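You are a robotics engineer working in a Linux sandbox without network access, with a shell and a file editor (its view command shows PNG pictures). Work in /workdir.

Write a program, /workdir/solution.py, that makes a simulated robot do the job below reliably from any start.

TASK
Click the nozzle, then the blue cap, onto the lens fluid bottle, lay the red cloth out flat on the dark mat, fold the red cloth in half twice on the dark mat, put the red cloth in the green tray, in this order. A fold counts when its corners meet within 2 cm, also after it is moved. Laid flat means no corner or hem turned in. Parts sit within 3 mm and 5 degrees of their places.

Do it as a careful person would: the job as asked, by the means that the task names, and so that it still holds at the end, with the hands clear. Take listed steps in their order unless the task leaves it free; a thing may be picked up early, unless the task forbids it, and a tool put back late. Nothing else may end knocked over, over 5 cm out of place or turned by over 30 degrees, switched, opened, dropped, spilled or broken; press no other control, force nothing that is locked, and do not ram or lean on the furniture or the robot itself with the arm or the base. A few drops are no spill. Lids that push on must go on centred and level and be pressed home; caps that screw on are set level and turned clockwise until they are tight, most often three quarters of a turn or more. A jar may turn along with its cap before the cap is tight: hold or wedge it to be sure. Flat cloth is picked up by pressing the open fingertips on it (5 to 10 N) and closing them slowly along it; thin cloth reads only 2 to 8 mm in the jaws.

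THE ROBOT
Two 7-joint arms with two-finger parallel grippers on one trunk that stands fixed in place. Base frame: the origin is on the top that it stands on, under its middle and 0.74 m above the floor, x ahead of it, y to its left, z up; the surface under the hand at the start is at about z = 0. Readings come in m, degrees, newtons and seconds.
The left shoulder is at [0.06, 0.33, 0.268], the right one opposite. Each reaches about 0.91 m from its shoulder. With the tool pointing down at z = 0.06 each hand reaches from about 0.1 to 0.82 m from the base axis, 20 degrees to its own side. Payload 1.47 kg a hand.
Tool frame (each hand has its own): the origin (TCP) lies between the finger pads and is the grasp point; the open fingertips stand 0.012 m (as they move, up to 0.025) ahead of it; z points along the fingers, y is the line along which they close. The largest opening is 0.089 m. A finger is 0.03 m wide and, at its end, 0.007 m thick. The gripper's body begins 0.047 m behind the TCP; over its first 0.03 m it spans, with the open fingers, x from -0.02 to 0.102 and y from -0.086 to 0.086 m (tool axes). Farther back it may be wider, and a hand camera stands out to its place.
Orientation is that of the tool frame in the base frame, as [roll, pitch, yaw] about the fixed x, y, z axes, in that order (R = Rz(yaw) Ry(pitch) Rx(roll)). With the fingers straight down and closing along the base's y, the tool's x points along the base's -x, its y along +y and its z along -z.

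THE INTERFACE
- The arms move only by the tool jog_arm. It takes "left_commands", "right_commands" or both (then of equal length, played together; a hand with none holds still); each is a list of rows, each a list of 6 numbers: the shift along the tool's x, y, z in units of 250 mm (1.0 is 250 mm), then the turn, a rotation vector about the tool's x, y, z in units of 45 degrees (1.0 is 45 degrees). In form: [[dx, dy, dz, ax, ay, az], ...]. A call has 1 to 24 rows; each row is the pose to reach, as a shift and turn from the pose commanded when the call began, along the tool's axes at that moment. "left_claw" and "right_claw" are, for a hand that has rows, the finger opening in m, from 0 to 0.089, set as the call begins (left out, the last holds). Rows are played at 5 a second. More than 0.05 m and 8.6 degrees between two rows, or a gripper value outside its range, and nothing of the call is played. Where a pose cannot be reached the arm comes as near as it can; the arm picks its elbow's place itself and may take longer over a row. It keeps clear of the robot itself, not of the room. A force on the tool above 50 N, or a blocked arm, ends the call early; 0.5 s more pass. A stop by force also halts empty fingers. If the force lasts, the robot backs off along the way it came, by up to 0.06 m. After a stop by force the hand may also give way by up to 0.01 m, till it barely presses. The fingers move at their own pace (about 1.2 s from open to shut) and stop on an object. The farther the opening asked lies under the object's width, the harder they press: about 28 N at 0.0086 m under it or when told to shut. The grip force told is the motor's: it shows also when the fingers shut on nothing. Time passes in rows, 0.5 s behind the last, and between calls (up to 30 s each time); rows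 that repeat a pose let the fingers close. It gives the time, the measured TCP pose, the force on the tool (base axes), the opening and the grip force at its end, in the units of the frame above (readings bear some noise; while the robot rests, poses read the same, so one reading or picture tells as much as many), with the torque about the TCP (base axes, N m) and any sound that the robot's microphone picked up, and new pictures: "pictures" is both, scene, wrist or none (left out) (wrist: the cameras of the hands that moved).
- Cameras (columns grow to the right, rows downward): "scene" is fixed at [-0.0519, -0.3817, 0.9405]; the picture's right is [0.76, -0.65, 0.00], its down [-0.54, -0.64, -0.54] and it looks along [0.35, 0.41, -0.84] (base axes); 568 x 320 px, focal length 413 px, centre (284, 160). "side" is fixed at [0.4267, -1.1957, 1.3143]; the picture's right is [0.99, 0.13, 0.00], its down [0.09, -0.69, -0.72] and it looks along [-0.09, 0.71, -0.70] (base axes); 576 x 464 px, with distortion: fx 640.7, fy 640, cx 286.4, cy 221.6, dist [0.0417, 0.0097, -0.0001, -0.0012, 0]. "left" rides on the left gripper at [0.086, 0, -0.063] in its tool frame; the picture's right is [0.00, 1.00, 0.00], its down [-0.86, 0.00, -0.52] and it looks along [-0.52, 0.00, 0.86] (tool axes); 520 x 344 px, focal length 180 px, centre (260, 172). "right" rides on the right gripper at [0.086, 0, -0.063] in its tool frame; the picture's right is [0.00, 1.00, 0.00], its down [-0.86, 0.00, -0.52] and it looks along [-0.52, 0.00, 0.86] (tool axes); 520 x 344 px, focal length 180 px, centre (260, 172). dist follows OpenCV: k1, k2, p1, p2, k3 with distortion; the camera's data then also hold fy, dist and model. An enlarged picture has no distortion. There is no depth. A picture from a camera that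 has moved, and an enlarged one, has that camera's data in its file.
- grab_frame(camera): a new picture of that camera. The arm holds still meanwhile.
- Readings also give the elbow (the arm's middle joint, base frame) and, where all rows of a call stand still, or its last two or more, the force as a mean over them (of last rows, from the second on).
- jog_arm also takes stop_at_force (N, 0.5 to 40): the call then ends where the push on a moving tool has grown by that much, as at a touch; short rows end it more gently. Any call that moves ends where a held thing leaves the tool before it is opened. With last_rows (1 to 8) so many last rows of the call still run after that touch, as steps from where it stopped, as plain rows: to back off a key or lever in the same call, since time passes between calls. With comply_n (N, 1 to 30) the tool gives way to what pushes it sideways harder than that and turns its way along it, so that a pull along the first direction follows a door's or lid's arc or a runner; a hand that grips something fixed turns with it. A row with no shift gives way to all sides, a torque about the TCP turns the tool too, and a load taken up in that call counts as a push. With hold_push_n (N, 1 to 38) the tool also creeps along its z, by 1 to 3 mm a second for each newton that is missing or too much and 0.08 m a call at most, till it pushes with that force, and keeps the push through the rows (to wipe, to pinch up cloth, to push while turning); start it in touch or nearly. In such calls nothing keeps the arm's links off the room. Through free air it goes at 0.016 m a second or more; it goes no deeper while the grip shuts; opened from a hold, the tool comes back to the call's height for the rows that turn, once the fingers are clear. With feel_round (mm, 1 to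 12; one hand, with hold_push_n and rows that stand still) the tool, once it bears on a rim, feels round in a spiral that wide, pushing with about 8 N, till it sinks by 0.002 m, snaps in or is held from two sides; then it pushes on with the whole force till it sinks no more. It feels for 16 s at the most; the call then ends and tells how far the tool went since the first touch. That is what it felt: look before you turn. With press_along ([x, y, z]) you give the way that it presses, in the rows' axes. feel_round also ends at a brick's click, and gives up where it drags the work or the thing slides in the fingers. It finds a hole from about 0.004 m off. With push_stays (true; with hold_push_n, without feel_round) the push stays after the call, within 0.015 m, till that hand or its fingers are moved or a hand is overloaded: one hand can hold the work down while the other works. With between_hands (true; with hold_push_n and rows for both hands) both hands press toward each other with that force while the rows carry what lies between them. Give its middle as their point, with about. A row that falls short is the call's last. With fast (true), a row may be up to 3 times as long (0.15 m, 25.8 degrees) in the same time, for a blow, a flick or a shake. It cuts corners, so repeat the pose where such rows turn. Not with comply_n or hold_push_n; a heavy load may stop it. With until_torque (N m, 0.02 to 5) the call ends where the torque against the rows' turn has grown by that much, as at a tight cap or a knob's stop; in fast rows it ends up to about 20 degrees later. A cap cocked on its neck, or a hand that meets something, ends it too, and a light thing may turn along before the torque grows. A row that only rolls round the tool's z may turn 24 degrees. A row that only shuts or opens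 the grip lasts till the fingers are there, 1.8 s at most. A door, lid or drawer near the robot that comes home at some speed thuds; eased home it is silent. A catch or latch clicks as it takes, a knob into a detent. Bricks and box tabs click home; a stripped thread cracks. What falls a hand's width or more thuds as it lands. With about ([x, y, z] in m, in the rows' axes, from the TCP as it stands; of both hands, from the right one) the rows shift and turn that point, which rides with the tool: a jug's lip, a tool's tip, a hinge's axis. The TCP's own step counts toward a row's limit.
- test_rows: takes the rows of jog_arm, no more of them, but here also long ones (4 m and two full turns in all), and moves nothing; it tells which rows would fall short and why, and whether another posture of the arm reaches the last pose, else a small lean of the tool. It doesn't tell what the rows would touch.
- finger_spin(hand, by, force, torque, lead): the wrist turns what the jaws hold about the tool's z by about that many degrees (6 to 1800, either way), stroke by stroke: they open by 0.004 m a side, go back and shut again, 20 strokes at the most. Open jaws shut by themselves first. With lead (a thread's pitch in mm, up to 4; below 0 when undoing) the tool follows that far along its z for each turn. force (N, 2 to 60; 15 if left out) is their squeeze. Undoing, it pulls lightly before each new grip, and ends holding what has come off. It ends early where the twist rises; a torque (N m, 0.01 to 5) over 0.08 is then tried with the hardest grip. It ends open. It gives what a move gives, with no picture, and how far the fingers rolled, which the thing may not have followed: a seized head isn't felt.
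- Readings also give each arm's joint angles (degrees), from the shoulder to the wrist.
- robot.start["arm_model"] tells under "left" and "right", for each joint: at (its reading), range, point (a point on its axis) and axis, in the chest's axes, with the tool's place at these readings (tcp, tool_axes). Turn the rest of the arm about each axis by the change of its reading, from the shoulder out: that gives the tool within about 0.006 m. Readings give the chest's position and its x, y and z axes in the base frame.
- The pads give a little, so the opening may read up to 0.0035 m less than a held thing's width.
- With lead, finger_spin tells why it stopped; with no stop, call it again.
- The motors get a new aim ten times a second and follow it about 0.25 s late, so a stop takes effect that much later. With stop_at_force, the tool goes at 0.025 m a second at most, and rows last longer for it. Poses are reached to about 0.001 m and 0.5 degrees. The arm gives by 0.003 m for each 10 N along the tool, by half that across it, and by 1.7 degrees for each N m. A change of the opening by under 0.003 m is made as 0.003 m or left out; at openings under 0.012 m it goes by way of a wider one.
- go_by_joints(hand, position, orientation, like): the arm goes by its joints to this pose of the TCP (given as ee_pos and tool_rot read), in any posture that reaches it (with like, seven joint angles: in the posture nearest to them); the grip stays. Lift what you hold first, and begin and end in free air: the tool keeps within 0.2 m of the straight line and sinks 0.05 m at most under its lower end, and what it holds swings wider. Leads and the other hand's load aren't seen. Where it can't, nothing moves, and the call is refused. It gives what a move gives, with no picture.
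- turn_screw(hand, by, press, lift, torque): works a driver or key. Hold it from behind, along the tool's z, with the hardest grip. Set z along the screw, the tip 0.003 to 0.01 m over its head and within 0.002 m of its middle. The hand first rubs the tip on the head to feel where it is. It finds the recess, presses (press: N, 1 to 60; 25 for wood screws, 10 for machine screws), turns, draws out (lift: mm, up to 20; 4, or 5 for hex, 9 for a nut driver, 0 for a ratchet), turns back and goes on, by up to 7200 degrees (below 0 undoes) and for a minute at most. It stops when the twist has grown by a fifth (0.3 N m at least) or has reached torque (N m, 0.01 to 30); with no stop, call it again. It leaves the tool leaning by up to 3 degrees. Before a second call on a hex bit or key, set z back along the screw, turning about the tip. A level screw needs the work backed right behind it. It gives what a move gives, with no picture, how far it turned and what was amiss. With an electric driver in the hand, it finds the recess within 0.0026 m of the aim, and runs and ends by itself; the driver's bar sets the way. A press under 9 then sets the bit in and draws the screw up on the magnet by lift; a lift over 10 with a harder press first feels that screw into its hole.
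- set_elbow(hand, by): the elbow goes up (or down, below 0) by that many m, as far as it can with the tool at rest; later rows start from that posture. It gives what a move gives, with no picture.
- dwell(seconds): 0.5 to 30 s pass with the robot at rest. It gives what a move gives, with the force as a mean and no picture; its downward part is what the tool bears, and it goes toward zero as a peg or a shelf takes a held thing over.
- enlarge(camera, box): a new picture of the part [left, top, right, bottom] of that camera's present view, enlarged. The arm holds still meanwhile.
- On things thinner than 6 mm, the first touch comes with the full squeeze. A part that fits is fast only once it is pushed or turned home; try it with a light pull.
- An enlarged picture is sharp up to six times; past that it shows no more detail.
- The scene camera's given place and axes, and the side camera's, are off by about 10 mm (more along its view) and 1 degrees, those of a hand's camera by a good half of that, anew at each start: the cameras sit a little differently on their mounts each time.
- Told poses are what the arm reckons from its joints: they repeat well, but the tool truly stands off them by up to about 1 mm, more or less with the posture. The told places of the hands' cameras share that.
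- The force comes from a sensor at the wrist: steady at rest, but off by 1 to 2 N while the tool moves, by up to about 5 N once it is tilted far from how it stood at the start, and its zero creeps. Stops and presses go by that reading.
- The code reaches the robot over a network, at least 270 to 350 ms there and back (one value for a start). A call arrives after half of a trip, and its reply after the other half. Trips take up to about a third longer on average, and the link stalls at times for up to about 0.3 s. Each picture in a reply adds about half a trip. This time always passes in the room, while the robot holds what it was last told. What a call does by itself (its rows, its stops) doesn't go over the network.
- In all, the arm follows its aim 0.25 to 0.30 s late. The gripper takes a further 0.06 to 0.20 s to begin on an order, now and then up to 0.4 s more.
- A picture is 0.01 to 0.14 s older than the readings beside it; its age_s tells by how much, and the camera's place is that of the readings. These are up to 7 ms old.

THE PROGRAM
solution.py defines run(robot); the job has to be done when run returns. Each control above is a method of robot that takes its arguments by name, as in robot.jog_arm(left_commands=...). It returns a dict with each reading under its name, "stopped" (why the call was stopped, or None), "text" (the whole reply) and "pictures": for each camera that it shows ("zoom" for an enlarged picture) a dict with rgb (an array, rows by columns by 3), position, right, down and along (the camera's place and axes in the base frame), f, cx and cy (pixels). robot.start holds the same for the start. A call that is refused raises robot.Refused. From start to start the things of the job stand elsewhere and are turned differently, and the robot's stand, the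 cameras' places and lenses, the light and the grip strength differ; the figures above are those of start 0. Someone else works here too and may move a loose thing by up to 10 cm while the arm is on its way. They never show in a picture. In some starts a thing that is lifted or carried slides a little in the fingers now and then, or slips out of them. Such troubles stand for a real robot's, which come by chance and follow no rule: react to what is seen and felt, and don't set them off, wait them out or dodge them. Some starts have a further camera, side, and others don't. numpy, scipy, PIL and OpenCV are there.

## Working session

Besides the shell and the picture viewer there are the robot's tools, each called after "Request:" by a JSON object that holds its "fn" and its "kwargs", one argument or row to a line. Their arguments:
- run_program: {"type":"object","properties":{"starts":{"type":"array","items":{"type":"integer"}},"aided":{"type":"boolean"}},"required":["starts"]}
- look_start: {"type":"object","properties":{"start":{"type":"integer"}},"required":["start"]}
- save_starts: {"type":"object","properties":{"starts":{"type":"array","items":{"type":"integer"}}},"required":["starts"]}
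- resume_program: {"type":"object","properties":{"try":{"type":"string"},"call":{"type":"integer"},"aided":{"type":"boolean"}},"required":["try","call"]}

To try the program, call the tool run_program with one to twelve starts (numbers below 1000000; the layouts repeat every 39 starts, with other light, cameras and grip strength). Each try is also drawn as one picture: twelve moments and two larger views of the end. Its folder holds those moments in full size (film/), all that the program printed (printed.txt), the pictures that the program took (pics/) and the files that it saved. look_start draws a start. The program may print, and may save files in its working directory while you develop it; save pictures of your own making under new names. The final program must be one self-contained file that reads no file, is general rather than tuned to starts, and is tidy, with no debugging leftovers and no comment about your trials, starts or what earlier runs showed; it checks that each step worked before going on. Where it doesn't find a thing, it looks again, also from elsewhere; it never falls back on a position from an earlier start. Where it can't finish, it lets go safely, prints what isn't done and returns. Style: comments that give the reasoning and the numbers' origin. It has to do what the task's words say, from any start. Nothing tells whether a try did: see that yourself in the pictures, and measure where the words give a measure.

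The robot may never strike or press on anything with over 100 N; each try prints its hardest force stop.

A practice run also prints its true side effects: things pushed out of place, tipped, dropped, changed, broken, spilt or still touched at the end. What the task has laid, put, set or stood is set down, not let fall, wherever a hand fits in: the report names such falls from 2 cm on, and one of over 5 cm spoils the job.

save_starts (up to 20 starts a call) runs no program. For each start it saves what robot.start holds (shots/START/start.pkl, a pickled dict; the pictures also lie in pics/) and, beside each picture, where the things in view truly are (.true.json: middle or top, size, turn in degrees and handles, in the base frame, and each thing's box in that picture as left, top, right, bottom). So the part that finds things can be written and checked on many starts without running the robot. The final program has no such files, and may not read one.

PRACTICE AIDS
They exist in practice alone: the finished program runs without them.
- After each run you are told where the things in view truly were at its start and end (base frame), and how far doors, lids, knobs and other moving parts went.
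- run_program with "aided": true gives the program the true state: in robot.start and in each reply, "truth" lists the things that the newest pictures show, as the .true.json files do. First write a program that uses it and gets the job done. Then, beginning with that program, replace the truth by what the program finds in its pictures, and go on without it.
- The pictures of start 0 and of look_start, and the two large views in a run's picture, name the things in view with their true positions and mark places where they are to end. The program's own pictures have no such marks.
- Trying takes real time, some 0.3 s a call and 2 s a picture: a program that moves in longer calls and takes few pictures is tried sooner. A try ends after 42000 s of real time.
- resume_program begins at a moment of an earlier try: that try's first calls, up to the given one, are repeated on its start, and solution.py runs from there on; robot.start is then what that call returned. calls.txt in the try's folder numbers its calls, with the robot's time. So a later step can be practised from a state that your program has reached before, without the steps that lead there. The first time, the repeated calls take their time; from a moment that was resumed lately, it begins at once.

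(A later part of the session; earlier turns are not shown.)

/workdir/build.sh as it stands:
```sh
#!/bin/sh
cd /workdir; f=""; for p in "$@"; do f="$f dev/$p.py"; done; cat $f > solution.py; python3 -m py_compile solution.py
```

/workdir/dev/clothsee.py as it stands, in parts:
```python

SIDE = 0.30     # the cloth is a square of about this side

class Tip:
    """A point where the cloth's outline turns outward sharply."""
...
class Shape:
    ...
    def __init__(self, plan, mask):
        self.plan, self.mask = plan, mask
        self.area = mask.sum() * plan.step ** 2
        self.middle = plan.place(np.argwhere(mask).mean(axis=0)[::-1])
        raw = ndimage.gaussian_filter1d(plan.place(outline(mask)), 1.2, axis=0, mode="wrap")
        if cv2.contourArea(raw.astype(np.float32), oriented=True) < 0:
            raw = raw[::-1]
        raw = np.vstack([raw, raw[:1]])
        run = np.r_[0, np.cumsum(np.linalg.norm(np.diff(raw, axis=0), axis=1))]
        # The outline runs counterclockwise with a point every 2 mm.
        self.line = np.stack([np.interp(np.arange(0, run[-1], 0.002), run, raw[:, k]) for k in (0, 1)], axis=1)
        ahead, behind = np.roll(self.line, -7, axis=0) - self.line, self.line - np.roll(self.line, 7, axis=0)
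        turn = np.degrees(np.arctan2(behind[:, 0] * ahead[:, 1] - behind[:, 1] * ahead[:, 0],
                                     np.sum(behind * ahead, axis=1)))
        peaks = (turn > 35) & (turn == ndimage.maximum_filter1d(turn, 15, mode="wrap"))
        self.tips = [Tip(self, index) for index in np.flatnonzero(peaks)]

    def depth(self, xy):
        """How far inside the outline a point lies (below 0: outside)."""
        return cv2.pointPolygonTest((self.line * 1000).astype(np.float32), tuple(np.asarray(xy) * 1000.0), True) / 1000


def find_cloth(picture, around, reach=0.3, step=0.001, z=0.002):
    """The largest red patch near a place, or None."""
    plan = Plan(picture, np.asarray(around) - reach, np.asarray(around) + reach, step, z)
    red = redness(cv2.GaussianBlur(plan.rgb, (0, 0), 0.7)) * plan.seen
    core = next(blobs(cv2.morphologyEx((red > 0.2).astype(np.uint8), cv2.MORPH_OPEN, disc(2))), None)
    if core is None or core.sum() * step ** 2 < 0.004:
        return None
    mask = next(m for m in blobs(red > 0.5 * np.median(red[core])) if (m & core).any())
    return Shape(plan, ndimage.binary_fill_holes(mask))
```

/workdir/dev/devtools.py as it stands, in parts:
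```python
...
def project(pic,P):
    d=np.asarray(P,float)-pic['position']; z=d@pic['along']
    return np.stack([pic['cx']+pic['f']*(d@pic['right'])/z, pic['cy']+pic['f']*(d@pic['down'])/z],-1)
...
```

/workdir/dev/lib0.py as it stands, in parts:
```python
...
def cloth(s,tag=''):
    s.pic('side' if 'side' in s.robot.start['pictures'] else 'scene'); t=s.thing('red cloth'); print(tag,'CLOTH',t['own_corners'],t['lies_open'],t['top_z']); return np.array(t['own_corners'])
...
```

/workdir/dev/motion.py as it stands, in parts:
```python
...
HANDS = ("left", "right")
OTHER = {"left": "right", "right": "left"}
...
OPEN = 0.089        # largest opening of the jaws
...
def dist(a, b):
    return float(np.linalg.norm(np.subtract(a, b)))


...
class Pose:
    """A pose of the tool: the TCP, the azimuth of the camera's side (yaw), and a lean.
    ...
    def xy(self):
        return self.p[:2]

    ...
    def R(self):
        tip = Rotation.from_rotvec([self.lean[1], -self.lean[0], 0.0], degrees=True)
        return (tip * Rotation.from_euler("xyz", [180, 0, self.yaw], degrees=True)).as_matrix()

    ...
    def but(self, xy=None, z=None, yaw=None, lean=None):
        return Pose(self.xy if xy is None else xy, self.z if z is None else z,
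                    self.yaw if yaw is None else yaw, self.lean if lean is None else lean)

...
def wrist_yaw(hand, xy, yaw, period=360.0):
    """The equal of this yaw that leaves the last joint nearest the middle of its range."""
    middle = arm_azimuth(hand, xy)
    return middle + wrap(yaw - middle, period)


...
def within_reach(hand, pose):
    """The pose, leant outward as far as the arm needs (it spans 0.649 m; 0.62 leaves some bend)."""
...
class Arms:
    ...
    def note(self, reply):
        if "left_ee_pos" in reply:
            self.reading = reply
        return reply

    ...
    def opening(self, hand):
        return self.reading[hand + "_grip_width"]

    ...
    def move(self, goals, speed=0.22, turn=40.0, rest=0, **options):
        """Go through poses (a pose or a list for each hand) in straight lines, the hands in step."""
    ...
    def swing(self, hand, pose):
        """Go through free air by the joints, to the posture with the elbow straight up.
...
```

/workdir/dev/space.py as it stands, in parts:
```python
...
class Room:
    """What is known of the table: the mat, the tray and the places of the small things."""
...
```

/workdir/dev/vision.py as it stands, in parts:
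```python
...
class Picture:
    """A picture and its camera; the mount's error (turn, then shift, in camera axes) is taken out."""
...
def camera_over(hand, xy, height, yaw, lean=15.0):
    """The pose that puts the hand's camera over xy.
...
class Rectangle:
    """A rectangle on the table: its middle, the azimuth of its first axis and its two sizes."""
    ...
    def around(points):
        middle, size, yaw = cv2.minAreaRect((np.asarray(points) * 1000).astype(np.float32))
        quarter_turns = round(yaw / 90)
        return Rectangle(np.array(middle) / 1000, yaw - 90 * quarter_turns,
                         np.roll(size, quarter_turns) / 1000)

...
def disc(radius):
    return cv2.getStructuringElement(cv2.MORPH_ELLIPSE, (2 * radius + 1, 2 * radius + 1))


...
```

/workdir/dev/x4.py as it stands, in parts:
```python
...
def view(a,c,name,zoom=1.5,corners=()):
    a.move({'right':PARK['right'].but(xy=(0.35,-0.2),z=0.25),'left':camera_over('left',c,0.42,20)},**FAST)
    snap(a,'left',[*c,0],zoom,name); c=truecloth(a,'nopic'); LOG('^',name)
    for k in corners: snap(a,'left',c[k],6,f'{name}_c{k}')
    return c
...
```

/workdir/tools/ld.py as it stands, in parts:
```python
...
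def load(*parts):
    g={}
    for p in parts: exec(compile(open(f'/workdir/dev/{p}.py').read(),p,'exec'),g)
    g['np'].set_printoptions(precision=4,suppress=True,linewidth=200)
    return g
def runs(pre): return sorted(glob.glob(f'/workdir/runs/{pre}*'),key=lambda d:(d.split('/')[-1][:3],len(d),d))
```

```bash
cd /workdir && cat dev/x7.py dev/r7.py; cat dev/x3.py
```

```text
def resume(robot,run):
    a=Arms(Spy(robot)) if 'left_ee_pos' in robot.start else None
    if a is None:
        r=robot.grab_frame(camera='scene'); sp=Spy(robot); sp.start=r; sp._t(r); a=Arms(sp)
    S=X(); S.F=7; S.m,mid,yaw,size,S.C=pickle.load(open(f'/workdir/runs/{run}/calib.pkl','rb'))
    snap(a,'scene'); T=a.robot.truth
    room=Room(); room.mat=Rectangle(mid,yaw,size); room.tray=Rectangle(T['green tray']['centre'][:2],T['green tray']['yaw'],(0.222,0.222)); room.things['bottle']=np.array(T['lens fluid bottle']['centre'][:2])
    return a,S,room
def corners(a,tag='',name=None,P=None):
    snap(a,'scene'); t=a.robot.truth['red cloth']; C=np.array(t['own_corners'])
    if name: snap(a,'scene',P if P is not None else C.mean(0),2.2,name)
    LOG('CORNERS',tag,C.tolist(),'open',t['lies_open'],'top',t['top_z'],'d',[round(dist(C[i],C[j]),3) for i,j in ((0,1),(1,2),(2,3),(3,0),(0,2),(1,3))]); return C
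def pinch2(a,P,F,op=0.045,lift=0.06):
    hs=list(P); st=lambda:[(a.opening(h),a.reading[h+'_grasp_force']) for h in hs]
    a.move({h:P[h].but(z=0.04) for h in hs},claw=op,rest=1)
    for h in hs: a.move({h:P[h].but(z=0.005)},speed=0.025,stop_at_force=3)
    if isinstance(F,dict):
        for h in hs: a.stay([h],3,hold_push_n=F[h]); a.stay([h],2,claw=0.0055,hold_push_n=F[h])
    else: a.stay(hs,2,claw=0.0055,hold_push_n=F)
    r0=st()
    a.stay(hs,1,claw=0.0); r1=st()
    a.move({h:a.aim[h].but(z=lift) for h in hs},speed=0.1,rest=1)
    LOG('PINCH',F,op,r0,r1,st())
def centre_fold(a,room,g,yaws,way,F,tag,lean=0,op=0.045,half=0.15):
    """g: hand->xy ; way: unit vec lay direction"""
    out={h:unit(g[h]-g[OTHER[h]]) for h in HANDS}
    P={h:Pose(g[h],0.026,wrist_yaw(h,g[h],yaws[h]),-out[h]*lean) for h in HANDS}; LOG('MARGIN',room.margin(P))
    a.move({h:P[h].but(z=0.15,xy=g[h]+out[h]*0.03) for h in HANDS},**FAST)
    pinch2(a,P,F,op)
    at=lambda s,z,e=0.0:{h:P[h].but(xy=g[h]+way*s+out[h]*e,z=z) for h in HANDS}
    a.move(at(0,0.10)); a.move(at(0,0.10,0.03),speed=0.025,stop_at_force=2); e=(dist(a.aim['left'].xy,a.aim['right'].xy)-dist(*g.values()))/2-0.003; LOG('e',e)
    a.move({h:[at(0,0.20,e)[h],at(-0.10,0.21,e)[h]] for h in HANDS},speed=0.12,rest=3); corners(a,tag+' hung',tag+'a')
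    a.move({h:[at(s,z,e)[h] for s,z in ((-0.09,0.172),(-0.02,0.14),(0.09,0.05),(0.11,0.032))] for h in HANDS},speed=0.12)
    a.stay(HANDS,2,claw=0.02)
    a.move({h:[at(s,z,e)[h] for s,z in ((0.135,0.04),(0.14,0.15))] for h in HANDS},speed=0.1)

def to_tray(a,room,g,back,F,op,half=0.15):
    """g grip xy, back = unit vec from grip toward the tail"""
    h='right'; yaw=wrist_yaw(h,g,azimuth(back)+90,180); P=Pose(g,0.03,yaw)
    a.swing('left',Pose((0.35,0.42),0.3,0)); a.move({h:P.but(z=0.15)},**FAST)
    pinch2(a,{h:P},{h:F},op)
    t=room.tray; way=max([t.axes[0],t.axes[1],-t.axes[0],-t.axes[1]],key=lambda w:-w@back); turn=wrap(azimuth(way)-azimuth(-back))
    a.move({h:[P.but(xy=g+back*0.05,z=0.15),P.but(xy=g+back*0.07,z=0.22)]},speed=0.1,rest=2); corners(a,'lifted','t0')
    at=lambda s,z:within_reach(h,Pose(t.middle+way*s,z,yaw+turn))
    a.move({h:[P.but(xy=g+back*0.07,z=0.30),at(-0.10,0.30),at(-0.10,0.21)]},speed=0.15,rest=3); corners(a,'over','t1')
    a.move({h:[at(s,z) for s,z in ((-0.09,0.16),(-0.03,0.125),(0.04,0.05),(0.05,0.036))]},speed=0.1)
    a.stay([h],2,claw=0.025); a.move({h:[at(0.07,0.045),at(0.07,0.15)]},speed=0.1)

def fold2(a,room,g,way,end,F,tag,lean=0,op=0.045):
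    """end = where the ridge's middle is to lie"""
    out={h:unit(g[h]-g[OTHER[h]]) for h in HANDS}; mid=(g['left']+g['right'])/2
    P={h:Pose(g[h]+out[h]*0.025*np.sin(np.radians(lean)),0.026,wrist_yaw(h,g[h],azimuth(out[h])),-out[h]*lean) for h in HANDS}
    a.move({h:P[h].but(z=0.15,xy=g[h]+out[h]*0.03) for h in HANDS},**FAST)
    pinch2(a,P,F,op)
    at=lambda s,z:{h:P[h].but(xy=P[h].xy-mid+end+way*s,z=z) for h in HANDS}
    a.move({h:[P[h].but(z=0.19),at(-0.19,0.19)[h]] for h in HANDS},speed=0.1,rest=3); corners(a,tag+' hung',tag+'a')
    a.move({h:[at(s,z)[h] for s,z in ((-0.18,0.165),(-0.13,0.14),(-0.03,0.05),(-0.015,0.032))] for h in HANDS},speed=0.12)
    a.stay(HANDS,2,claw=0.02)
    a.move({h:[at(s,z)[h] for s,z in ((0.01,0.04),(0.015,0.15))] for h in HANDS},speed=0.1)
def low_drag(a,room,p,back,L,inside=0.016,top=0.075):
    h='right'; g=p+back*inside; yaw=wrist_yaw(h,g,azimuth(back)+90,180); P=Pose(g,0.03,yaw); t=room.tray
    a.swing('left',Pose((0.35,0.42),0.3,0)); a.move({h:P.but(z=0.15)},**FAST)
    pinch2(a,{h:P},{h:12},0.05,lift=0.045)
    way=unit(t.middle-(p+back*L/2)); turn=wrap(azimuth(way)-azimuth(-back)); end=t.middle+way*(L/2-0.015); LOG('turn',turn)
    line=np.linspace(g,end,40); k=int(np.argmax(t.outside(line)<0.04)); j=int(np.argmax(t.outside(line)<-0.05))
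    at=lambda i,z:within_reach(h,Pose(line[i],z,yaw+turn*min(1,i/20)))
    a.move({h:[at(max(k,1),top),at(j,top)]},speed=0.06,rest=1); corners(a,'rim','t0')
    a.move({h:[at(36,0.045),at(39,0.038)]},speed=0.06,rest=1); corners(a,'in','t1')
    a.stay([h],2,claw=0.025); a.move({h:[a.aim[h].but(xy=end+way*0.015,z=0.05),a.aim[h].but(xy=end+way*0.015,z=0.15)]},speed=0.1)
def run(robot):
    a,S,room=resume(robot,'012_start2')
    a.swing('left',Pose((0.40,0.25),0.3,-20)); a.swing('right',Pose((0.33,-0.2),0.3,30))
    r=Rectangle((0.4053+0.004,0.1127),1.0,(0.146,0.30)); u=r.axes[0]; g={'left':r.middle+u*(r.size[0]/2-0.013),'right':r.middle-u*(r.size[0]/2-0.013)}
    fold2(a,room,g,-left_of(u),np.array([0.50,-0.06]),{'left':11,'right':11},'f2',lean=4,op=0.06)
    sh=look(a,S,'left',np.array([0.5,0.02]),'2'); C=corners(a,'fold2'); LOG('CALL',a.robot.n)
    r=Rectangle.around(sh.line); v=r.axes[1]
    low_drag(a,room,r.middle-v*r.size[1]/2,v,0.15)
    sh=look(a,S,'right',room.tray.middle,'3'); C=corners(a,'tray')
import os
PARK={'left':Pose((0.25,0.50),0.30,-20),'right':Pose((0.30,-0.33),0.30,0)}
NAMES=('lens fluid bottle','white dropper nozzle','blue dropper cap')
def tr(a,tag):
    a.note(a.robot.grab_frame(camera='right'))
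    LOG(tag,[(n[:5],a.robot.truth[n]['centre'],a.robot.truth[n]['tilt']) for n in NAMES if n in a.robot.truth])
def run(robot):
    a=Arms(Spy(robot)); T=a.robot.truth; LOG(os.getcwd()); v=variant(robot)
    F=dict(speed=0.3,turn=80,fast=True,rest=2)
    a.move(PARK,**F)
    a.move({'right':camera_over('right',(0.26,-0.1),0.42,10)},**F); tr(a,'start')
    off=(0,0.001,0.002,0.003)[v%4]; LOG('OFFSET',off)
    for name,zg,top in ((NAMES[1],0.027,0.074),(NAMES[2],0.028,0.093)):
        P=np.array(T[name]['centre'][:2]); B=np.array(T[NAMES[0]]['centre'][:2])
        others=[np.array(T[n]['centre'][:2]) for n in NAMES if n!=name]
        yaw=wrist_yaw('right',P,azimuth(P-B))
        if abs(yaw-arm_azimuth('right',P))>130: yaw=wrist_yaw('right',P,yaw+180) if dist(P,B)>0.16 else yaw
        G=Pose(P,0.14,yaw)
        a.move({'right':G},claw=0.05)
        a.move({'right':G.but(z=zg)},speed=0.1,rest=1)
        a.stay(['right'],claw=0.0)
        snap(a,'right',name=name[:4]+'_held')
        H=Pose(B+heading(v)*off,0.14,arm_azimuth('right',B)-30)
        a.move({'right':[G,H,H.but(z=top+zg+0.012)]},speed=0.15,rest=1)
        snap(a,'right',[*B,top],3,name=name[:4]+'_over'); tr(a,'over')
        a.move({'right':H.but(z=top+zg-0.03)},speed=0.015,stop_at_force=3)
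        tr(a,'touch')
        for f in (8,15,25,36):
            a.stay(['right'],4,hold_push_n=f)
        tr(a,'pushed')
        snap(a,'right',[*B,top],3,name=name[:4]+'_pushed')
        a.stay(['right'],claw=0.06)
        a.move({'right':a.aim['right'].but(z=0.16)},speed=0.1,rest=1)
        tr(a,'after'); snap(a,'right',[*B,top],5,name=name[:4]+'_z_after')
```

```bash
cd /workdir && cat tools/ld.py tools/lay.py tools/plan.py tools/grid.py tools/t_m.py; ls runs | tail -15; ls shots/3 shots/3/pics
```

```text
import sys,glob,pickle,time,os
def load(*parts):
    g={}
    for p in parts: exec(compile(open(f'/workdir/dev/{p}.py').read(),p,'exec'),g)
    g['np'].set_printoptions(precision=4,suppress=True,linewidth=200)
    return g
def runs(pre): return sorted(glob.glob(f'/workdir/runs/{pre}*'),key=lambda d:(d.split('/')[-1][:3],len(d),d))
import json,glob,numpy as np
for s in range(39):
    T={}
    for f in glob.glob(f'shots/{s}/pics/*.true.json'):
        for t in json.load(open(f))['things']: T[t['name']]=t
    g=lambda n,k='centre': np.array(T[n][k][:2]) if n in T else np.array([np.nan]*2)
    R=np.array([.06,-.33]);L=np.array([.06,.33])
    B,N,C=g('lens fluid bottle'),g('white dropper nozzle'),g('blue dropper cap')
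    f=lambda p:f'({p[0]:.2f},{p[1]:.2f}) r{np.linalg.norm(p-R):.2f}'
    print(s,'M',g('dark mat','top'),'B',f(B),'N',f(N),'C',f(C),'dBN %.2f dBC %.2f dNC %.2f'%(np.linalg.norm(B-N),np.linalg.norm(B-C),np.linalg.norm(N-C)),'cl',g('red cloth').round(2),'T',g('green tray').round(2))
import sys; sys.path.insert(0,'/workdir/tools')
from ld import *; g=load('motion','vision'); globals().update(g); import json
ims=[]
for s in range(39):
    T={}
    for f in glob.glob(f'/workdir/shots/{s}/pics/*.true.json'):
        d=json.load(open(f))
        for t in (d if isinstance(d,list) else d.get('things',d)): T[t['name']]=t
    im=np.full((220,160,3),235,np.uint8); px=lambda p:(int(p[0]*200+5),int((0.55-p[1])*200))
    poly=lambda r,c:cv2.fillPoly(im,[np.array([px(p) for p in r.corners()])],c)
    m=T['dark mat']; poly(Rectangle((m.get('top') or m.get('centre'))[:2],0,(0.45,0.5)),(70,70,70))
    t=T.get('green tray'); 
    if t: poly(Rectangle(t['centre'][:2],t['yaw'],(0.222,0.222)),(80,160,80))
    for n,c,r in (('red cloth',(60,60,220),12),('lens fluid bottle',(0,200,255),5),('white dropper nozzle',(255,0,255),3),('blue dropper cap',(255,0,0),3)):
        if n in T: cv2.circle(im,px(T[n]['centre']),r,c,-1)
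    for y in (0.33,-0.33): cv2.circle(im,px((0.06,y)),10,(0,0,0),1)
    cv2.putText(im,str(s),(2,12),0,0.45,(0,0,0),1); ims.append(np.pad(im,((1,1),(1,1),(0,0))))
ims.append(ims[0]*0)
cv2.imwrite('/workdir/views/s.png',np.vstack([np.hstack(ims[i:i+10]) for i in range(0,40,10)]))
import sys,glob,cv2,os,numpy as np
# grid.py run pattern width [starts] : one row per start
rows=[]; w=int(sys.argv[3]); only=sys.argv[4].split(',') if len(sys.argv)>4 else None
for d in sorted(glob.glob(f'/workdir/runs/{sys.argv[1]}*'),key=lambda d:(len(d),d)):
    s=d.split('start')[-1]
    if only and s not in only: continue
    r=[]
    for f in sorted(glob.glob(d+'/'+sys.argv[2])):
        im=cv2.imread(f); im=cv2.resize(im,(w,w*im.shape[0]//im.shape[1]),interpolation=cv2.INTER_AREA)
        cv2.putText(im,s+' '+os.path.basename(f)[2:-4],(4,14),0,0.45,(0,255,255),1); r.append(im)
    if r:
        h=max(x.shape[0] for x in r); rows.append(np.hstack([np.pad(x,((0,h-x.shape[0]),(0,0),(0,0))) for x in r]))
W=max(r.shape[1] for r in rows)
cv2.imwrite('/workdir/views/s.png',np.vstack([np.pad(r,((0,0),(0,W-r.shape[1]),(0,0))) for r in rows]))
import sys; sys.path.insert(0,'/workdir/tools')
from ld import *; globals().update(load('motion','vision','space'))
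for c in ((0.42,0.12),(0.40,0.22),(0.48,0.1)):
  for lean in (0,8,15):
    r=[]
    for phi in (0,15,30,45,60,90,135):
        u=heading(phi); c=np.array(c)
        P={'left':Pose(c+u*0.06,0.027,wrist_yaw('left',c,phi),-u*lean),'right':Pose(c-u*0.058,0.027,wrist_yaw('right',c,phi+180))}
        r.append((phi,round(gap(body('left',P['left']),body('right',P['right'])),3),round(P['right'].yaw-arm_azimuth('right',c))))
    print(c,lean,r)
012_start21
012_start3
012_start4
012_start6
012_start7
012_start9
013_start2
014_start2
015_start2
016_start2
017_start2
018_start2
019_start2
020_start2
021_start2
shots/3:
pics
start.pkl

shots/3/pics:
000_left.json
000_left.png
000_left.true.json
000_right.json
000_right.png
000_right.true.json
000_scene.json
000_scene.png
000_scene.true.json
000_side.json
000_side.png
000_side.true.json
```

View /workdir/start0/pics/000_scene.png

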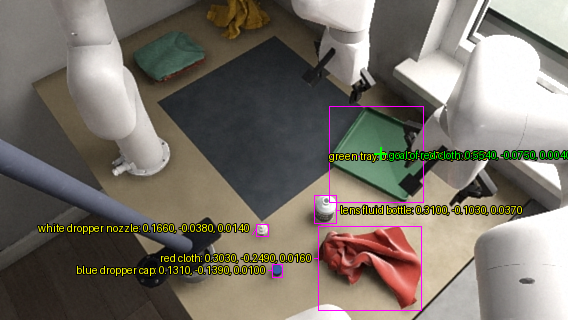

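```bash
cd /workdir && python3 tools/plan.py && grep -h PINCH runs/012*/log.txt | head -20; grep -h "PINCH\|CORNERS" runs/02[01]*/log.txt | cut -c1-260
```

```text
PINCH right F 9 true 3 ang 98 z0 0.0246 (0.0041, 1.5) (0.0019, 28.1) (0.0019, 28.4)
PINCH left F 9 true 1 ang 83 z0 0.0561 (0.0055, 0.1) (0.0, 22.5) (0.0, 22.3)
PINCH right F 9 true None ang 74 z0 0.0248 (0.0067, 6.0) (0.0067, 6.2) (0.0024, 28.1)
PINCH left F 9 true 0 ang 86 z0 0.0257 (0.0041, 2.6) (0.0029, 27.3) (0.0029, 27.5)
PINCH right F 9 true 3 ang 46 z0 0.0242 (0.0043, 0.0) (0.0024, 27.6) (0.0019, 27.8)
PINCH left F 9 true 1 ang 94 z0 0.0252 (0.0055, 2.9) (0.0055, 2.9) (0.0019, 27.8)
PINCH right F 9 true 2 ang 84 z0 0.0241 (0.0036, 3.2) (0.0036, 4.0) (0.0019, 28.2)
PINCH left F 9 true 0 ang 96 z0 0.0253 (0.0043, 0.1) (0.0019, 27.4) (0.0019, 28.1)
PINCH right F 9 true 3 ang 71 z0 0.0242 (0.0103, 17.8) (0.0091, 28.1) (0.0089, 27.8)
PINCH left F 9 true 1 ang 102 z0 0.0253 (0.0048, 0.1) (0.0024, 28.2) (0.0024, 28.1)
PINCH right F 9 true 2 ang 112 z0 0.0246 (0.0048, 0.0) (0.0019, 27.9) (0.0019, 28.2)
PINCH left F 9 true 0 ang 96 z0 0.0250 (0.0043, 1.8) (0.0019, 27.7) (0.0019, 27.8)
PINCH right F 9 true 3 ang 72 z0 0.0242 (0.0055, 1.9) (0.0019, 28.4) (0.0019, 27.8)
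PINCH right F 6 true 3 ang 94 z0 0.0252 (0.0056, 1.3) (0.0019, 28.1) (0.0019, 27.7)
PINCH left F 6 true 1 ang 99 z0 0.0270 (0.0059, 0.0) (0.0015, 26.4) (0.0015, 26.6)
PINCH right F 6 true 3 ang 105 z0 0.0236 (0.0043, 0.1) (0.0015, 27.6) (0.0015, 28.1)
PINCH left F 6 true 1 ang 94 z0 0.0250 (0.0056, 0.9) (0.0019, 27.7) (0.0019, 28.1)
PINCH right F 6 true 2 ang 91 z0 0.0250 (0.0047, 1.4) (0.0015, 27.9) (0.0015, 27.7)
PINCH left F 6 true 0 ang 103 z0 0.0249 (0.004, 0.0) (0.0019, 27.7) (0.0019, 28.0)
PINCH right F 6 true 3 ang 86 z0 0.0249 (0.0031, 0.8) (0.0019, 27.9) (0.0019, 28.4)
PINCH {'left': 11, 'right': 11} 0.06 [(0.0051, 0.0), (0.0047, 4.1)] [(0.0029, 28.0), (0.0047, 4.5)] [(0.0029, 28.0), (0.0029, 27.8)]
CORNERS f2 hung [[0.422, 0.136, 0.047], [0.432, 0.138, 0.048], [0.462, 0.112, 0.025], [0.435, 0.112, 0.053]] open 0.07 top 0.193 d [0.01, 0.046, 0.039, 0.028, 0.052, 0.027]
CORNERS fold2 [[0.426, 0.055, 0.004], [0.431, 0.056, 0.004], [0.459, 0.064, 0.001], [0.433, 0.027, 0.001]] open 0.27 top 0.033 d [0.005, 0.029, 0.045, 0.029, 0.034, 0.029]
PINCH {'right': 12} 0.05 [(0.0055, 4.0)] [(0.0055, 4.1)] [(0.0021, 28.0)]
CORNERS rim [[0.455, -0.128, 0.003], [0.465, -0.08, 0.008], [0.49, -0.069, 0.001], [0.468, -0.109, 0.001]] open 0.24 top 0.075 d [0.049, 0.028, 0.046, 0.023, 0.069, 0.03]
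CORNERS in [[0.486, -0.235, 0.012], [0.499, -0.187, 0.012], [0.523, -0.175, 0.005], [0.502, -0.215, 0.005]] open 0.26 top 0.039 d [0.05, 0.028, 0.045, 0.027, 0.071, 0.029]
CORNERS tray [[0.487, -0.23, 0.008], [0.499, -0.187, 0.012], [0.523, -0.175, 0.005], [0.502, -0.215, 0.005]] open 0.28 top 0.035 d [0.045, 0.028, 0.045, 0.021, 0.066, 0.029]
```

View /workdir/views/s.png

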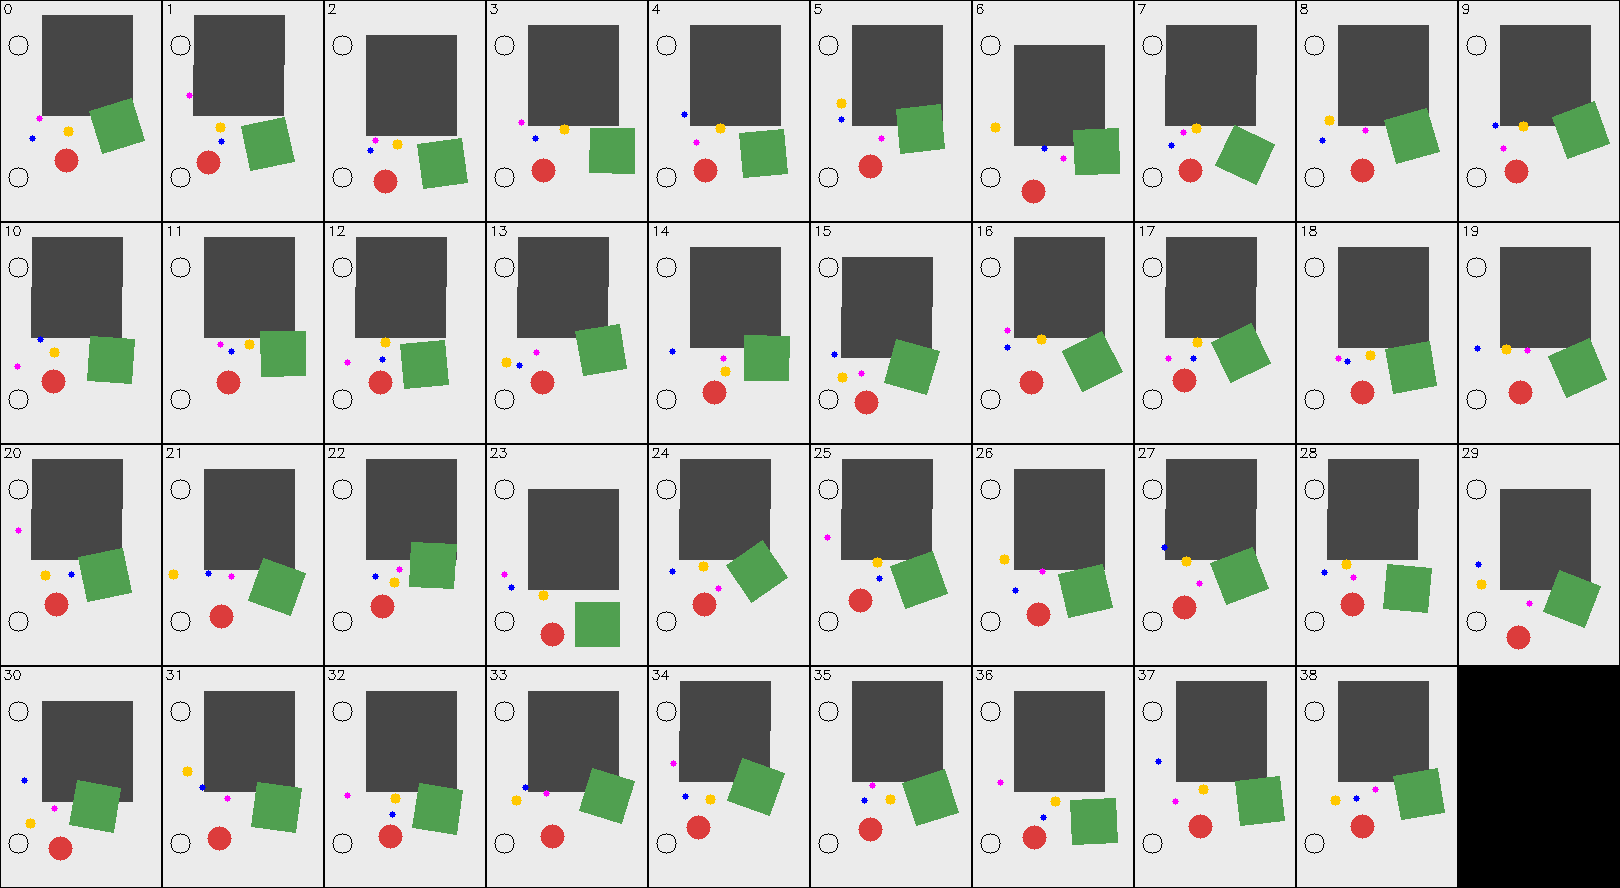

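```bash
cd /workdir && grep -h "CORNERS" runs/013*/log.txt | cut -c1-230; grep -h "stop_at_force': 3" runs/012_start2/log.txt | head -2 | cut -c1-330; grep -h "go_by_joints" runs/021*/log.txt | head -3 | cut -c1-400; python3 - <<'E'
import json
d=json.load(open('/workdir/shots/3/pics/000_scene.true.json'))
for t in d['things']: print(t)
E
```

```text
CORNERS flat [[0.219, 0.257, 0.001], [0.505, 0.254, 0.001], [0.512, -0.029, 0.001], [0.225, -0.032, 0.004]] open 0.98 top 0.01 d [0.286, 0.283, 0.287, 0.289, 0.409, 0.4]
CORNERS f1 hung [[0.267, 0.258, 0.053], [0.268, 0.247, 0.052], [0.274, -0.037, 0.055], [0.273, -0.032, 0.054]] open 0.09 top 0.199 d [0.011, 0.284, 0.005, 0.29, 0.295, 0.279]
CORNERS fold1 [[0.332, 0.259, 0.002], [0.336, 0.255, 0.002], [0.342, -0.034, 0.001], [0.338, -0.03, 0.006]] open 0.49 top 0.013 d [0.006, 0.289, 0.008, 0.289, 0.293, 0.285]
CORNERS f2 hung [[0.341, 0.03, 0.051], [0.397, 0.043, 0.022], [0.394, 0.017, 0.019], [0.345, 0.01, 0.054]] open 0.09 top 0.199 d [0.064, 0.026, 0.061, 0.021, 0.063, 0.069]
CORNERS fold2 [[0.331, 0.103, 0.001], [0.406, 0.093, 0.002], [0.387, 0.053, 0.001], [0.343, 0.085, 0.002]] open 0.29 top 0.029 d [0.076, 0.044, 0.054, 0.022, 0.075, 0.064]
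  #23 jog_arm t41.2 real33 {'stop_at_force': 3} | r n8 [0.3707, -0.3543, 0.0249] F[0.1, -0.2, 0.7] w0.0448 g0.2 stopped in row 7 (right hand): the force on the tool changed by as much as was asked; the commanded pose now lies on the row's line, as far along as the tool got
  #40 jog_arm t80.1 real116 {'stop_at_force': 3} | l n8 [0.3172, 0.1264, 0.0254] F[0.5, 0.3, 1.4] w0.0445 g0.1 stopped in row 7 (left hand): the force on the tool changed by as much as was asked; the commanded pose now lies on the row's line, as far along as the tool got
  #2 go_by_joints t307.9 real4 {'hand': 'left'} | l n0 [0.4001, 0.2501, 0.3004] F[0.0, 0.2, -0.3] w0.0887 g0.1 J[13, -25, 0, 129, 0, 76, -7] stops so far: 2
  #3 go_by_joints t309.4 real5 {'hand': 'right'} | r n0 [0.3302, -0.1997, 0.2998] F[0.6, -0.1, -0.1] w0.0887 g0.0 J[25, -36, 1, 137, 0, 79, -5] stops so far: 2
  #26 go_by_joints t359.3 real237 {'hand': 'left'} | l n0 [0.3502, 0.4201, 0.3001] F[0.6, 0.4, -0.1] w0.0887 g0.0 J[-17, -34, 0, 136, 0, 79, -17] stops so far: 2
{'name': 'lens fluid bottle', 'centre': [0.364, -0.093, 0.037], 'size': [0.048, 0.048, 0.074], 'yaw': 169.0, 'tilt': 0, 'foot_top_z': [0.0, 0.074], 'box': [326, 176, 347, 202]}
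{'name': 'white dropper nozzle', 'centre': [0.146, -0.059, 0.014], 'size': [0.027, 0.027, 0.028], 'yaw': 163.0, 'tilt': 0, 'foot_top_z': [0.0, 0.028], 'box': [275, 249, 287, 261]}
{'name': 'blue dropper cap', 'centre': [0.216, -0.139, 0.01], 'size': [0.024, 0.024, 0.02], 'yaw': -54.0, 'tilt': 0, 'foot_top_z': [0.0, 0.02], 'box': [319, 241, 329, 253]}
{'name': 'red cloth', 'centre': [0.258, -0.297, 0.015], 'corners': [[0.149, -0.275, 0.015], [0.262, -0.444, 0.006], [0.342, -0.388, 0.008], [0.252, -0.192, 0.009]], 'top_z': 0.047, 'own_corners': [[0.187, -0.221, 0.002], [0.149, -0.289, 0.017], [0.249, -0.437, 0.001], [0.346, -0.272, 0.001]], 'lies_open': 0.31, 'box': [345, 233, 455, 303]}
{'name': 'dark mat', 'top': [0.405, 0.18, 0.0], 'size': [0.49, 0.44], 'yaw': 90.0}
{'name': 'cloth tray', 'top': [0.601, -0.198, 0.004], 'size': [0.216, 0.216], 'yaw': -91.0}
{'name': 'green tray', 'centre': [0.601, -0.198, 0.011], 'size': [0.222, 0.222, 0.022], 'yaw': -91.0, 'tilt': 0, 'foot_top_z': [0.0, 0.022], 'box': [355, 106, 456, 194]}
{'name': 'pegged wooden platter', 'centre': [0.305, -0.62, 0.019], 'size': [0.204, 0.204, 0.038], 'yaw': -90.0, 'tilt': 0, 'foot_top_z': [0.0, 0.038], 'box': [488, 276, 568, 320]}
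```

```bash
cd /workdir
cat > dev/bench.py <<'E'

# Where a hand waits: high, on its own side, out of the other hand's way and view.
PARK = {"left": Pose((0.28, 0.48), 0.30, 20), "right": Pose((0.33, -0.27), 0.30, 0)}
FINGERTIP = 0.025   # nearly shut, the fingertips stand this far ahead of the TCP
CLEAR = 0.20        # at this height the fingers pass over everything on the table


def by_fingertips(hand, xy, yaw, lean=(0.0, 0.0)):
    """The pose whose fingertips touch the table at xy."""
    pose = within_reach(hand, Pose(xy, FINGERTIP, wrist_yaw(hand, xy, yaw), lean))
    return pose.but(xy=pose.xy - FINGERTIP * pose.R[:2, 2])


class Bench(Arms):
    """The arms with their cameras, and what they have found out about the table."""

    def __init__(self, robot):
        super().__init__(robot)
        self.room = Room()
        self.mounts = {hand: np.zeros(6) for hand in HANDS}
        self.parked = {}

    def go(self, hand, pose):
        """Take an empty hand to a pose high over the table, with its fingers open."""
        if self.aim[hand].z < CLEAR - 0.01 or self.opening(hand) < OPEN - 0.005:
            self.move({hand: self.aim[hand].but(z=max(CLEAR, self.aim[hand].z))}, claw=OPEN)
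        try:
            self.swing(hand, pose)
        except self.robot.Refused:
            self.move({hand: within_reach(hand, pose)}, rest=1)

    def park(self, hand):
        if dist(self.aim[hand].p, PARK[hand].p) > 0.01:
            self.go(hand, PARK[hand])

    def picture(self, hand):
        return Picture(self.note(self.robot.grab_frame(camera=hand))["pictures"][hand], self.mounts[hand])

    def close_up(self, hand, picture, points, border=8):
        """An enlarged picture of the part of the present view that holds these points."""
        pixels = picture.project(points)
        low = np.maximum(pixels.min(axis=0) - border, 0)
        high = np.minimum(pixels.max(axis=0) + border, picture.rgb.shape[1::-1])
        box = [int(edge) for edge in (*low, *high)]
        return Picture(self.robot.enlarge(camera=hand, box=box)["pictures"]["zoom"], self.mounts[hand])

    def look(self, hand, xy, height, yaw):
        self.park(OTHER[hand])
        self.go(hand, camera_over(hand, xy, height, yaw))
        return self.picture(hand)

    def touch(self, hand, pose):
        """Lower the hand at this place until the fingertips meet what lies there."""
        # The force reading wavers while the tool moves, so a stop in mid-air is no touch.
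        for _ in range(3):
            self.move({hand: pose.but(z=FINGERTIP - 0.02)}, speed=0.025, stop_at_force=3)
            if self.aim[hand].z < FINGERTIP + 0.012:
                return True
        return False

    def shift(self, hands, by=(0.0, 0.0), up=0.0, **options):
        return self.move({hand: self.aim[hand].but(xy=self.aim[hand].xy + by, z=self.aim[hand].z + up)
                          for hand in hands}, **options)

    def rise(self, hands, z=CLEAR, **options):
        return self.move({hand: within_reach(hand, self.aim[hand].but(z=z)) for hand in hands}, **options)
E
python3 - <<'E'
import re
p='/workdir/dev/clothsee.py'; s=open(p).read()
s=s.replace('''        self.tips = [Tip(self, index) for index in np.flatnonzero(peaks)]
''','''        self.tips = [Tip(self, index) for index in np.flatnonzero(peaks)]
        self.whole = not (cv2.dilate(mask.astype(np.uint8), disc(4)) & ~plan.seen).any()
        self.corners = self.fit_corners()
        self.sides = np.linalg.norm(np.roll(self.corners, -1, axis=0) - self.corners, axis=1)
        self.missing = np.array([-self.depth(corner) for corner in self.corners])

    def fit_corners(self):
        """Counterclockwise corners of the four straight lines that follow the outline best."""
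        box = Rectangle.around(self.line).corners()
        corners = box
        for _ in range(2):
            along = np.roll(corners, -1, axis=0) - corners
            length = np.maximum(np.linalg.norm(along, axis=1), 1e-6)
            offset = self.line[:, None] - corners
            share = np.sum(offset * along, axis=2) / length ** 2
            away = np.abs(offset[..., 0] * along[:, 1] - offset[..., 1] * along[:, 0]) / length
            fits = []
            for side in range(4):
                points = self.line[(away.argmin(axis=1) == side) & (np.abs(share[:, side] - 0.5) < 0.4)]
                if len(points) < 10:
                    return box
                fits.append(cv2.fitLine((points * 1000).astype(np.float32), cv2.DIST_HUBER, 1.0, 0.01, 0.01)[:, 0])
            corners = np.array([(a[2:] + a[:2] * np.linalg.lstsq(np.c_[a[:2], -b[:2]], b[2:] - a[2:], rcond=None)[0][0])
                                for a, b in zip(np.roll(fits, 1, axis=0), fits)], float) / 1000
            if np.abs(corners - box).max() > 0.05:
                return box
        return corners
''')
s=s.replace("SIDE = 0.30     # the cloth is a square of about this side","SIDE = 0.29     # the cloth is a square of this side")
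open(p,'w').write(s)
E
cat > /tmp/t1.py <<'E'
import sys; sys.path.insert(0,'/workdir/tools')
from ld import *; globals().update(load('motion','vision','space','clothsee'))
rows=[]
for d in runs('011')+runs('012'):
    for e in pickle.load(open(d+'/data.pkl','rb')):
        t=e['truth']
        if t['lies_open']<0.85: continue
        sh=find_cloth(Picture(e['pic'],e['mount']),e['mid'],0.26); C=np.array(t['own_corners'])
        rows.append((t['lies_open'],d[-12:],e['tag'],t['top_z'],round(sh.area/SIDE**2,3),sh.whole,(sh.sides*1000).round(),(sh.missing*1000).round(),(np.linalg.norm(sh.corners[:,None]-C[None,:,:2],axis=2).min(1)*1000).round()))
for r in sorted(rows,key=lambda r:-r[0]): print(*r)
E
python3 /tmp/t1.py
```

```text
0.98 s/012_start2 5 0.01 1.011 True [291. 296. 292. 287.] [3. 5. 8. 5.] [3. 6. 7. 2.]
0.98 /012_start19 7 0.015 0.991 False [303. 294. 267. 293.] [11.  2.  5.  5.] [11.  3.  9. 23.]
0.97 s/012_start2 4 0.012 1.004 True [286. 299. 284. 293.] [ 4.  3. 10.  6.] [4. 3. 9. 4.]
0.96 s/012_start1 5 0.016 0.998 True [288. 299. 280. 292.] [3. 9. 9. 1.] [2. 7. 7. 3.]
0.96 /012_start19 5 0.014 1.002 True [291. 296. 276. 294.] [5. 1. 5. 4.] [ 5.  3. 10.  6.]
0.95 /012_start19 6 0.014 0.99 True [294. 292. 278. 287.] [5. 3. 2. 2.] [5. 3. 8. 1.]
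0.94 s/012_start6 6 0.012 0.994 True [283. 299. 284. 287.] [-0.  4.  4.  4.] [2. 3. 5. 4.]
0.94 s/012_start6 7 0.017 0.988 False [280. 299. 275. 294.] [4. 5. 1. 7.] [13.  4.  2. 12.]
0.94 /012_start16 2 0.019 0.974 True [290. 295. 279. 283.] [ 7.  7.  2. 18.] [ 7.  7.  1. 36.]
0.92 s/012_start1 6 0.015 0.949 True [268. 286. 282. 296.] [ 4. 12. -3. 13.] [ 3. 13.  6.  8.]
0.92 /012_start16 5 0.013 0.959 True [271. 290. 281. 294.] [ 7. -0.  7. 16.] [ 5.  3.  6. 11.]
0.91 s/012_start6 4 0.023 0.949 True [283. 284. 274. 287.] [5. 2. 3. 4.] [ 6.  3. 10. 10.]
0.91 /012_start16 6 0.024 0.926 True [276. 282. 264. 300.] [ 8.  5.  2. 16.] [ 7.  5.  4. 11.]
0.9 s/012_start1 4 0.015 0.933 True [270. 297. 277. 282.] [ 3. 14.  7.  9.] [ 3. 13. 20. 11.]
0.9 /012_start16 3 0.02 0.926 True [283. 294. 248. 292.] [ 7.  5. -1.  9.] [ 6.  6. 12.  4.]
0.9 /012_start19 4 0.027 0.925 True [294. 287. 241. 298.] [ 9.  5.  9. -3.] [ 8.  3. 13. 16.]
0.89 s/012_start7 4 0.021 0.919 True [286. 291. 272. 265.] [7. 4. 8. 9.] [ 7.  7.  5. 35.]
0.89 s/012_start9 4 0.03 0.912 True [273. 291. 259. 283.] [3. 4. 4. 9.] [16.  2.  2. 23.]
0.89 /012_start16 7 0.019 0.914 False [275. 288. 250. 300.] [ 8.  2.  4. 13.] [ 7.  5.  5. 12.]
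0.88 s/012_start1 7 0.024 0.91 False [252. 293. 257. 297.] [2. 9. 2. 8.] [20.  7.  2. 27.]
0.88 s/012_start9 7 0.027 0.903 False [261. 292. 254. 291.] [-1.  4.  7.  9.] [18.  1.  7. 28.]
0.87 s/012_start4 6 0.026 0.907 True [291. 298. 291. 298.] [11.  5. 50. 26.] [12. 11. 50. 44.]
0.87 s/012_start9 5 0.03 0.917 True [259. 293. 258. 291.] [ 3. -3. -2.  5.] [ 1. 29.  4.  6.]
0.87 /012_start16 4 0.021 0.905 True [284. 299. 284. 299.] [11.  4.  3. 57.] [11.  4.  5. 82.]
0.85 s/012_start6 5 0.025 0.899 True [294. 290. 226. 294.] [4. 1. 3. 0.] [ 3.  2.  9. 41.]
0.85 s/012_start7 6 0.025 0.884 True [281. 298. 281. 298.] [13.  8.  7. 48.] [12. 13.  2. 84.]
0.85 s/012_start9 6 0.03 0.878 True [273. 275. 248. 298.] [ 5.  3. 27.  9.] [ 3. 21. 56.  9.]
0.85 /012_start19 3 0.028 0.89 True [293. 265. 267. 271.] [ 4.  5. 20.  8.] [ 8.  2. 45. 18.]
```

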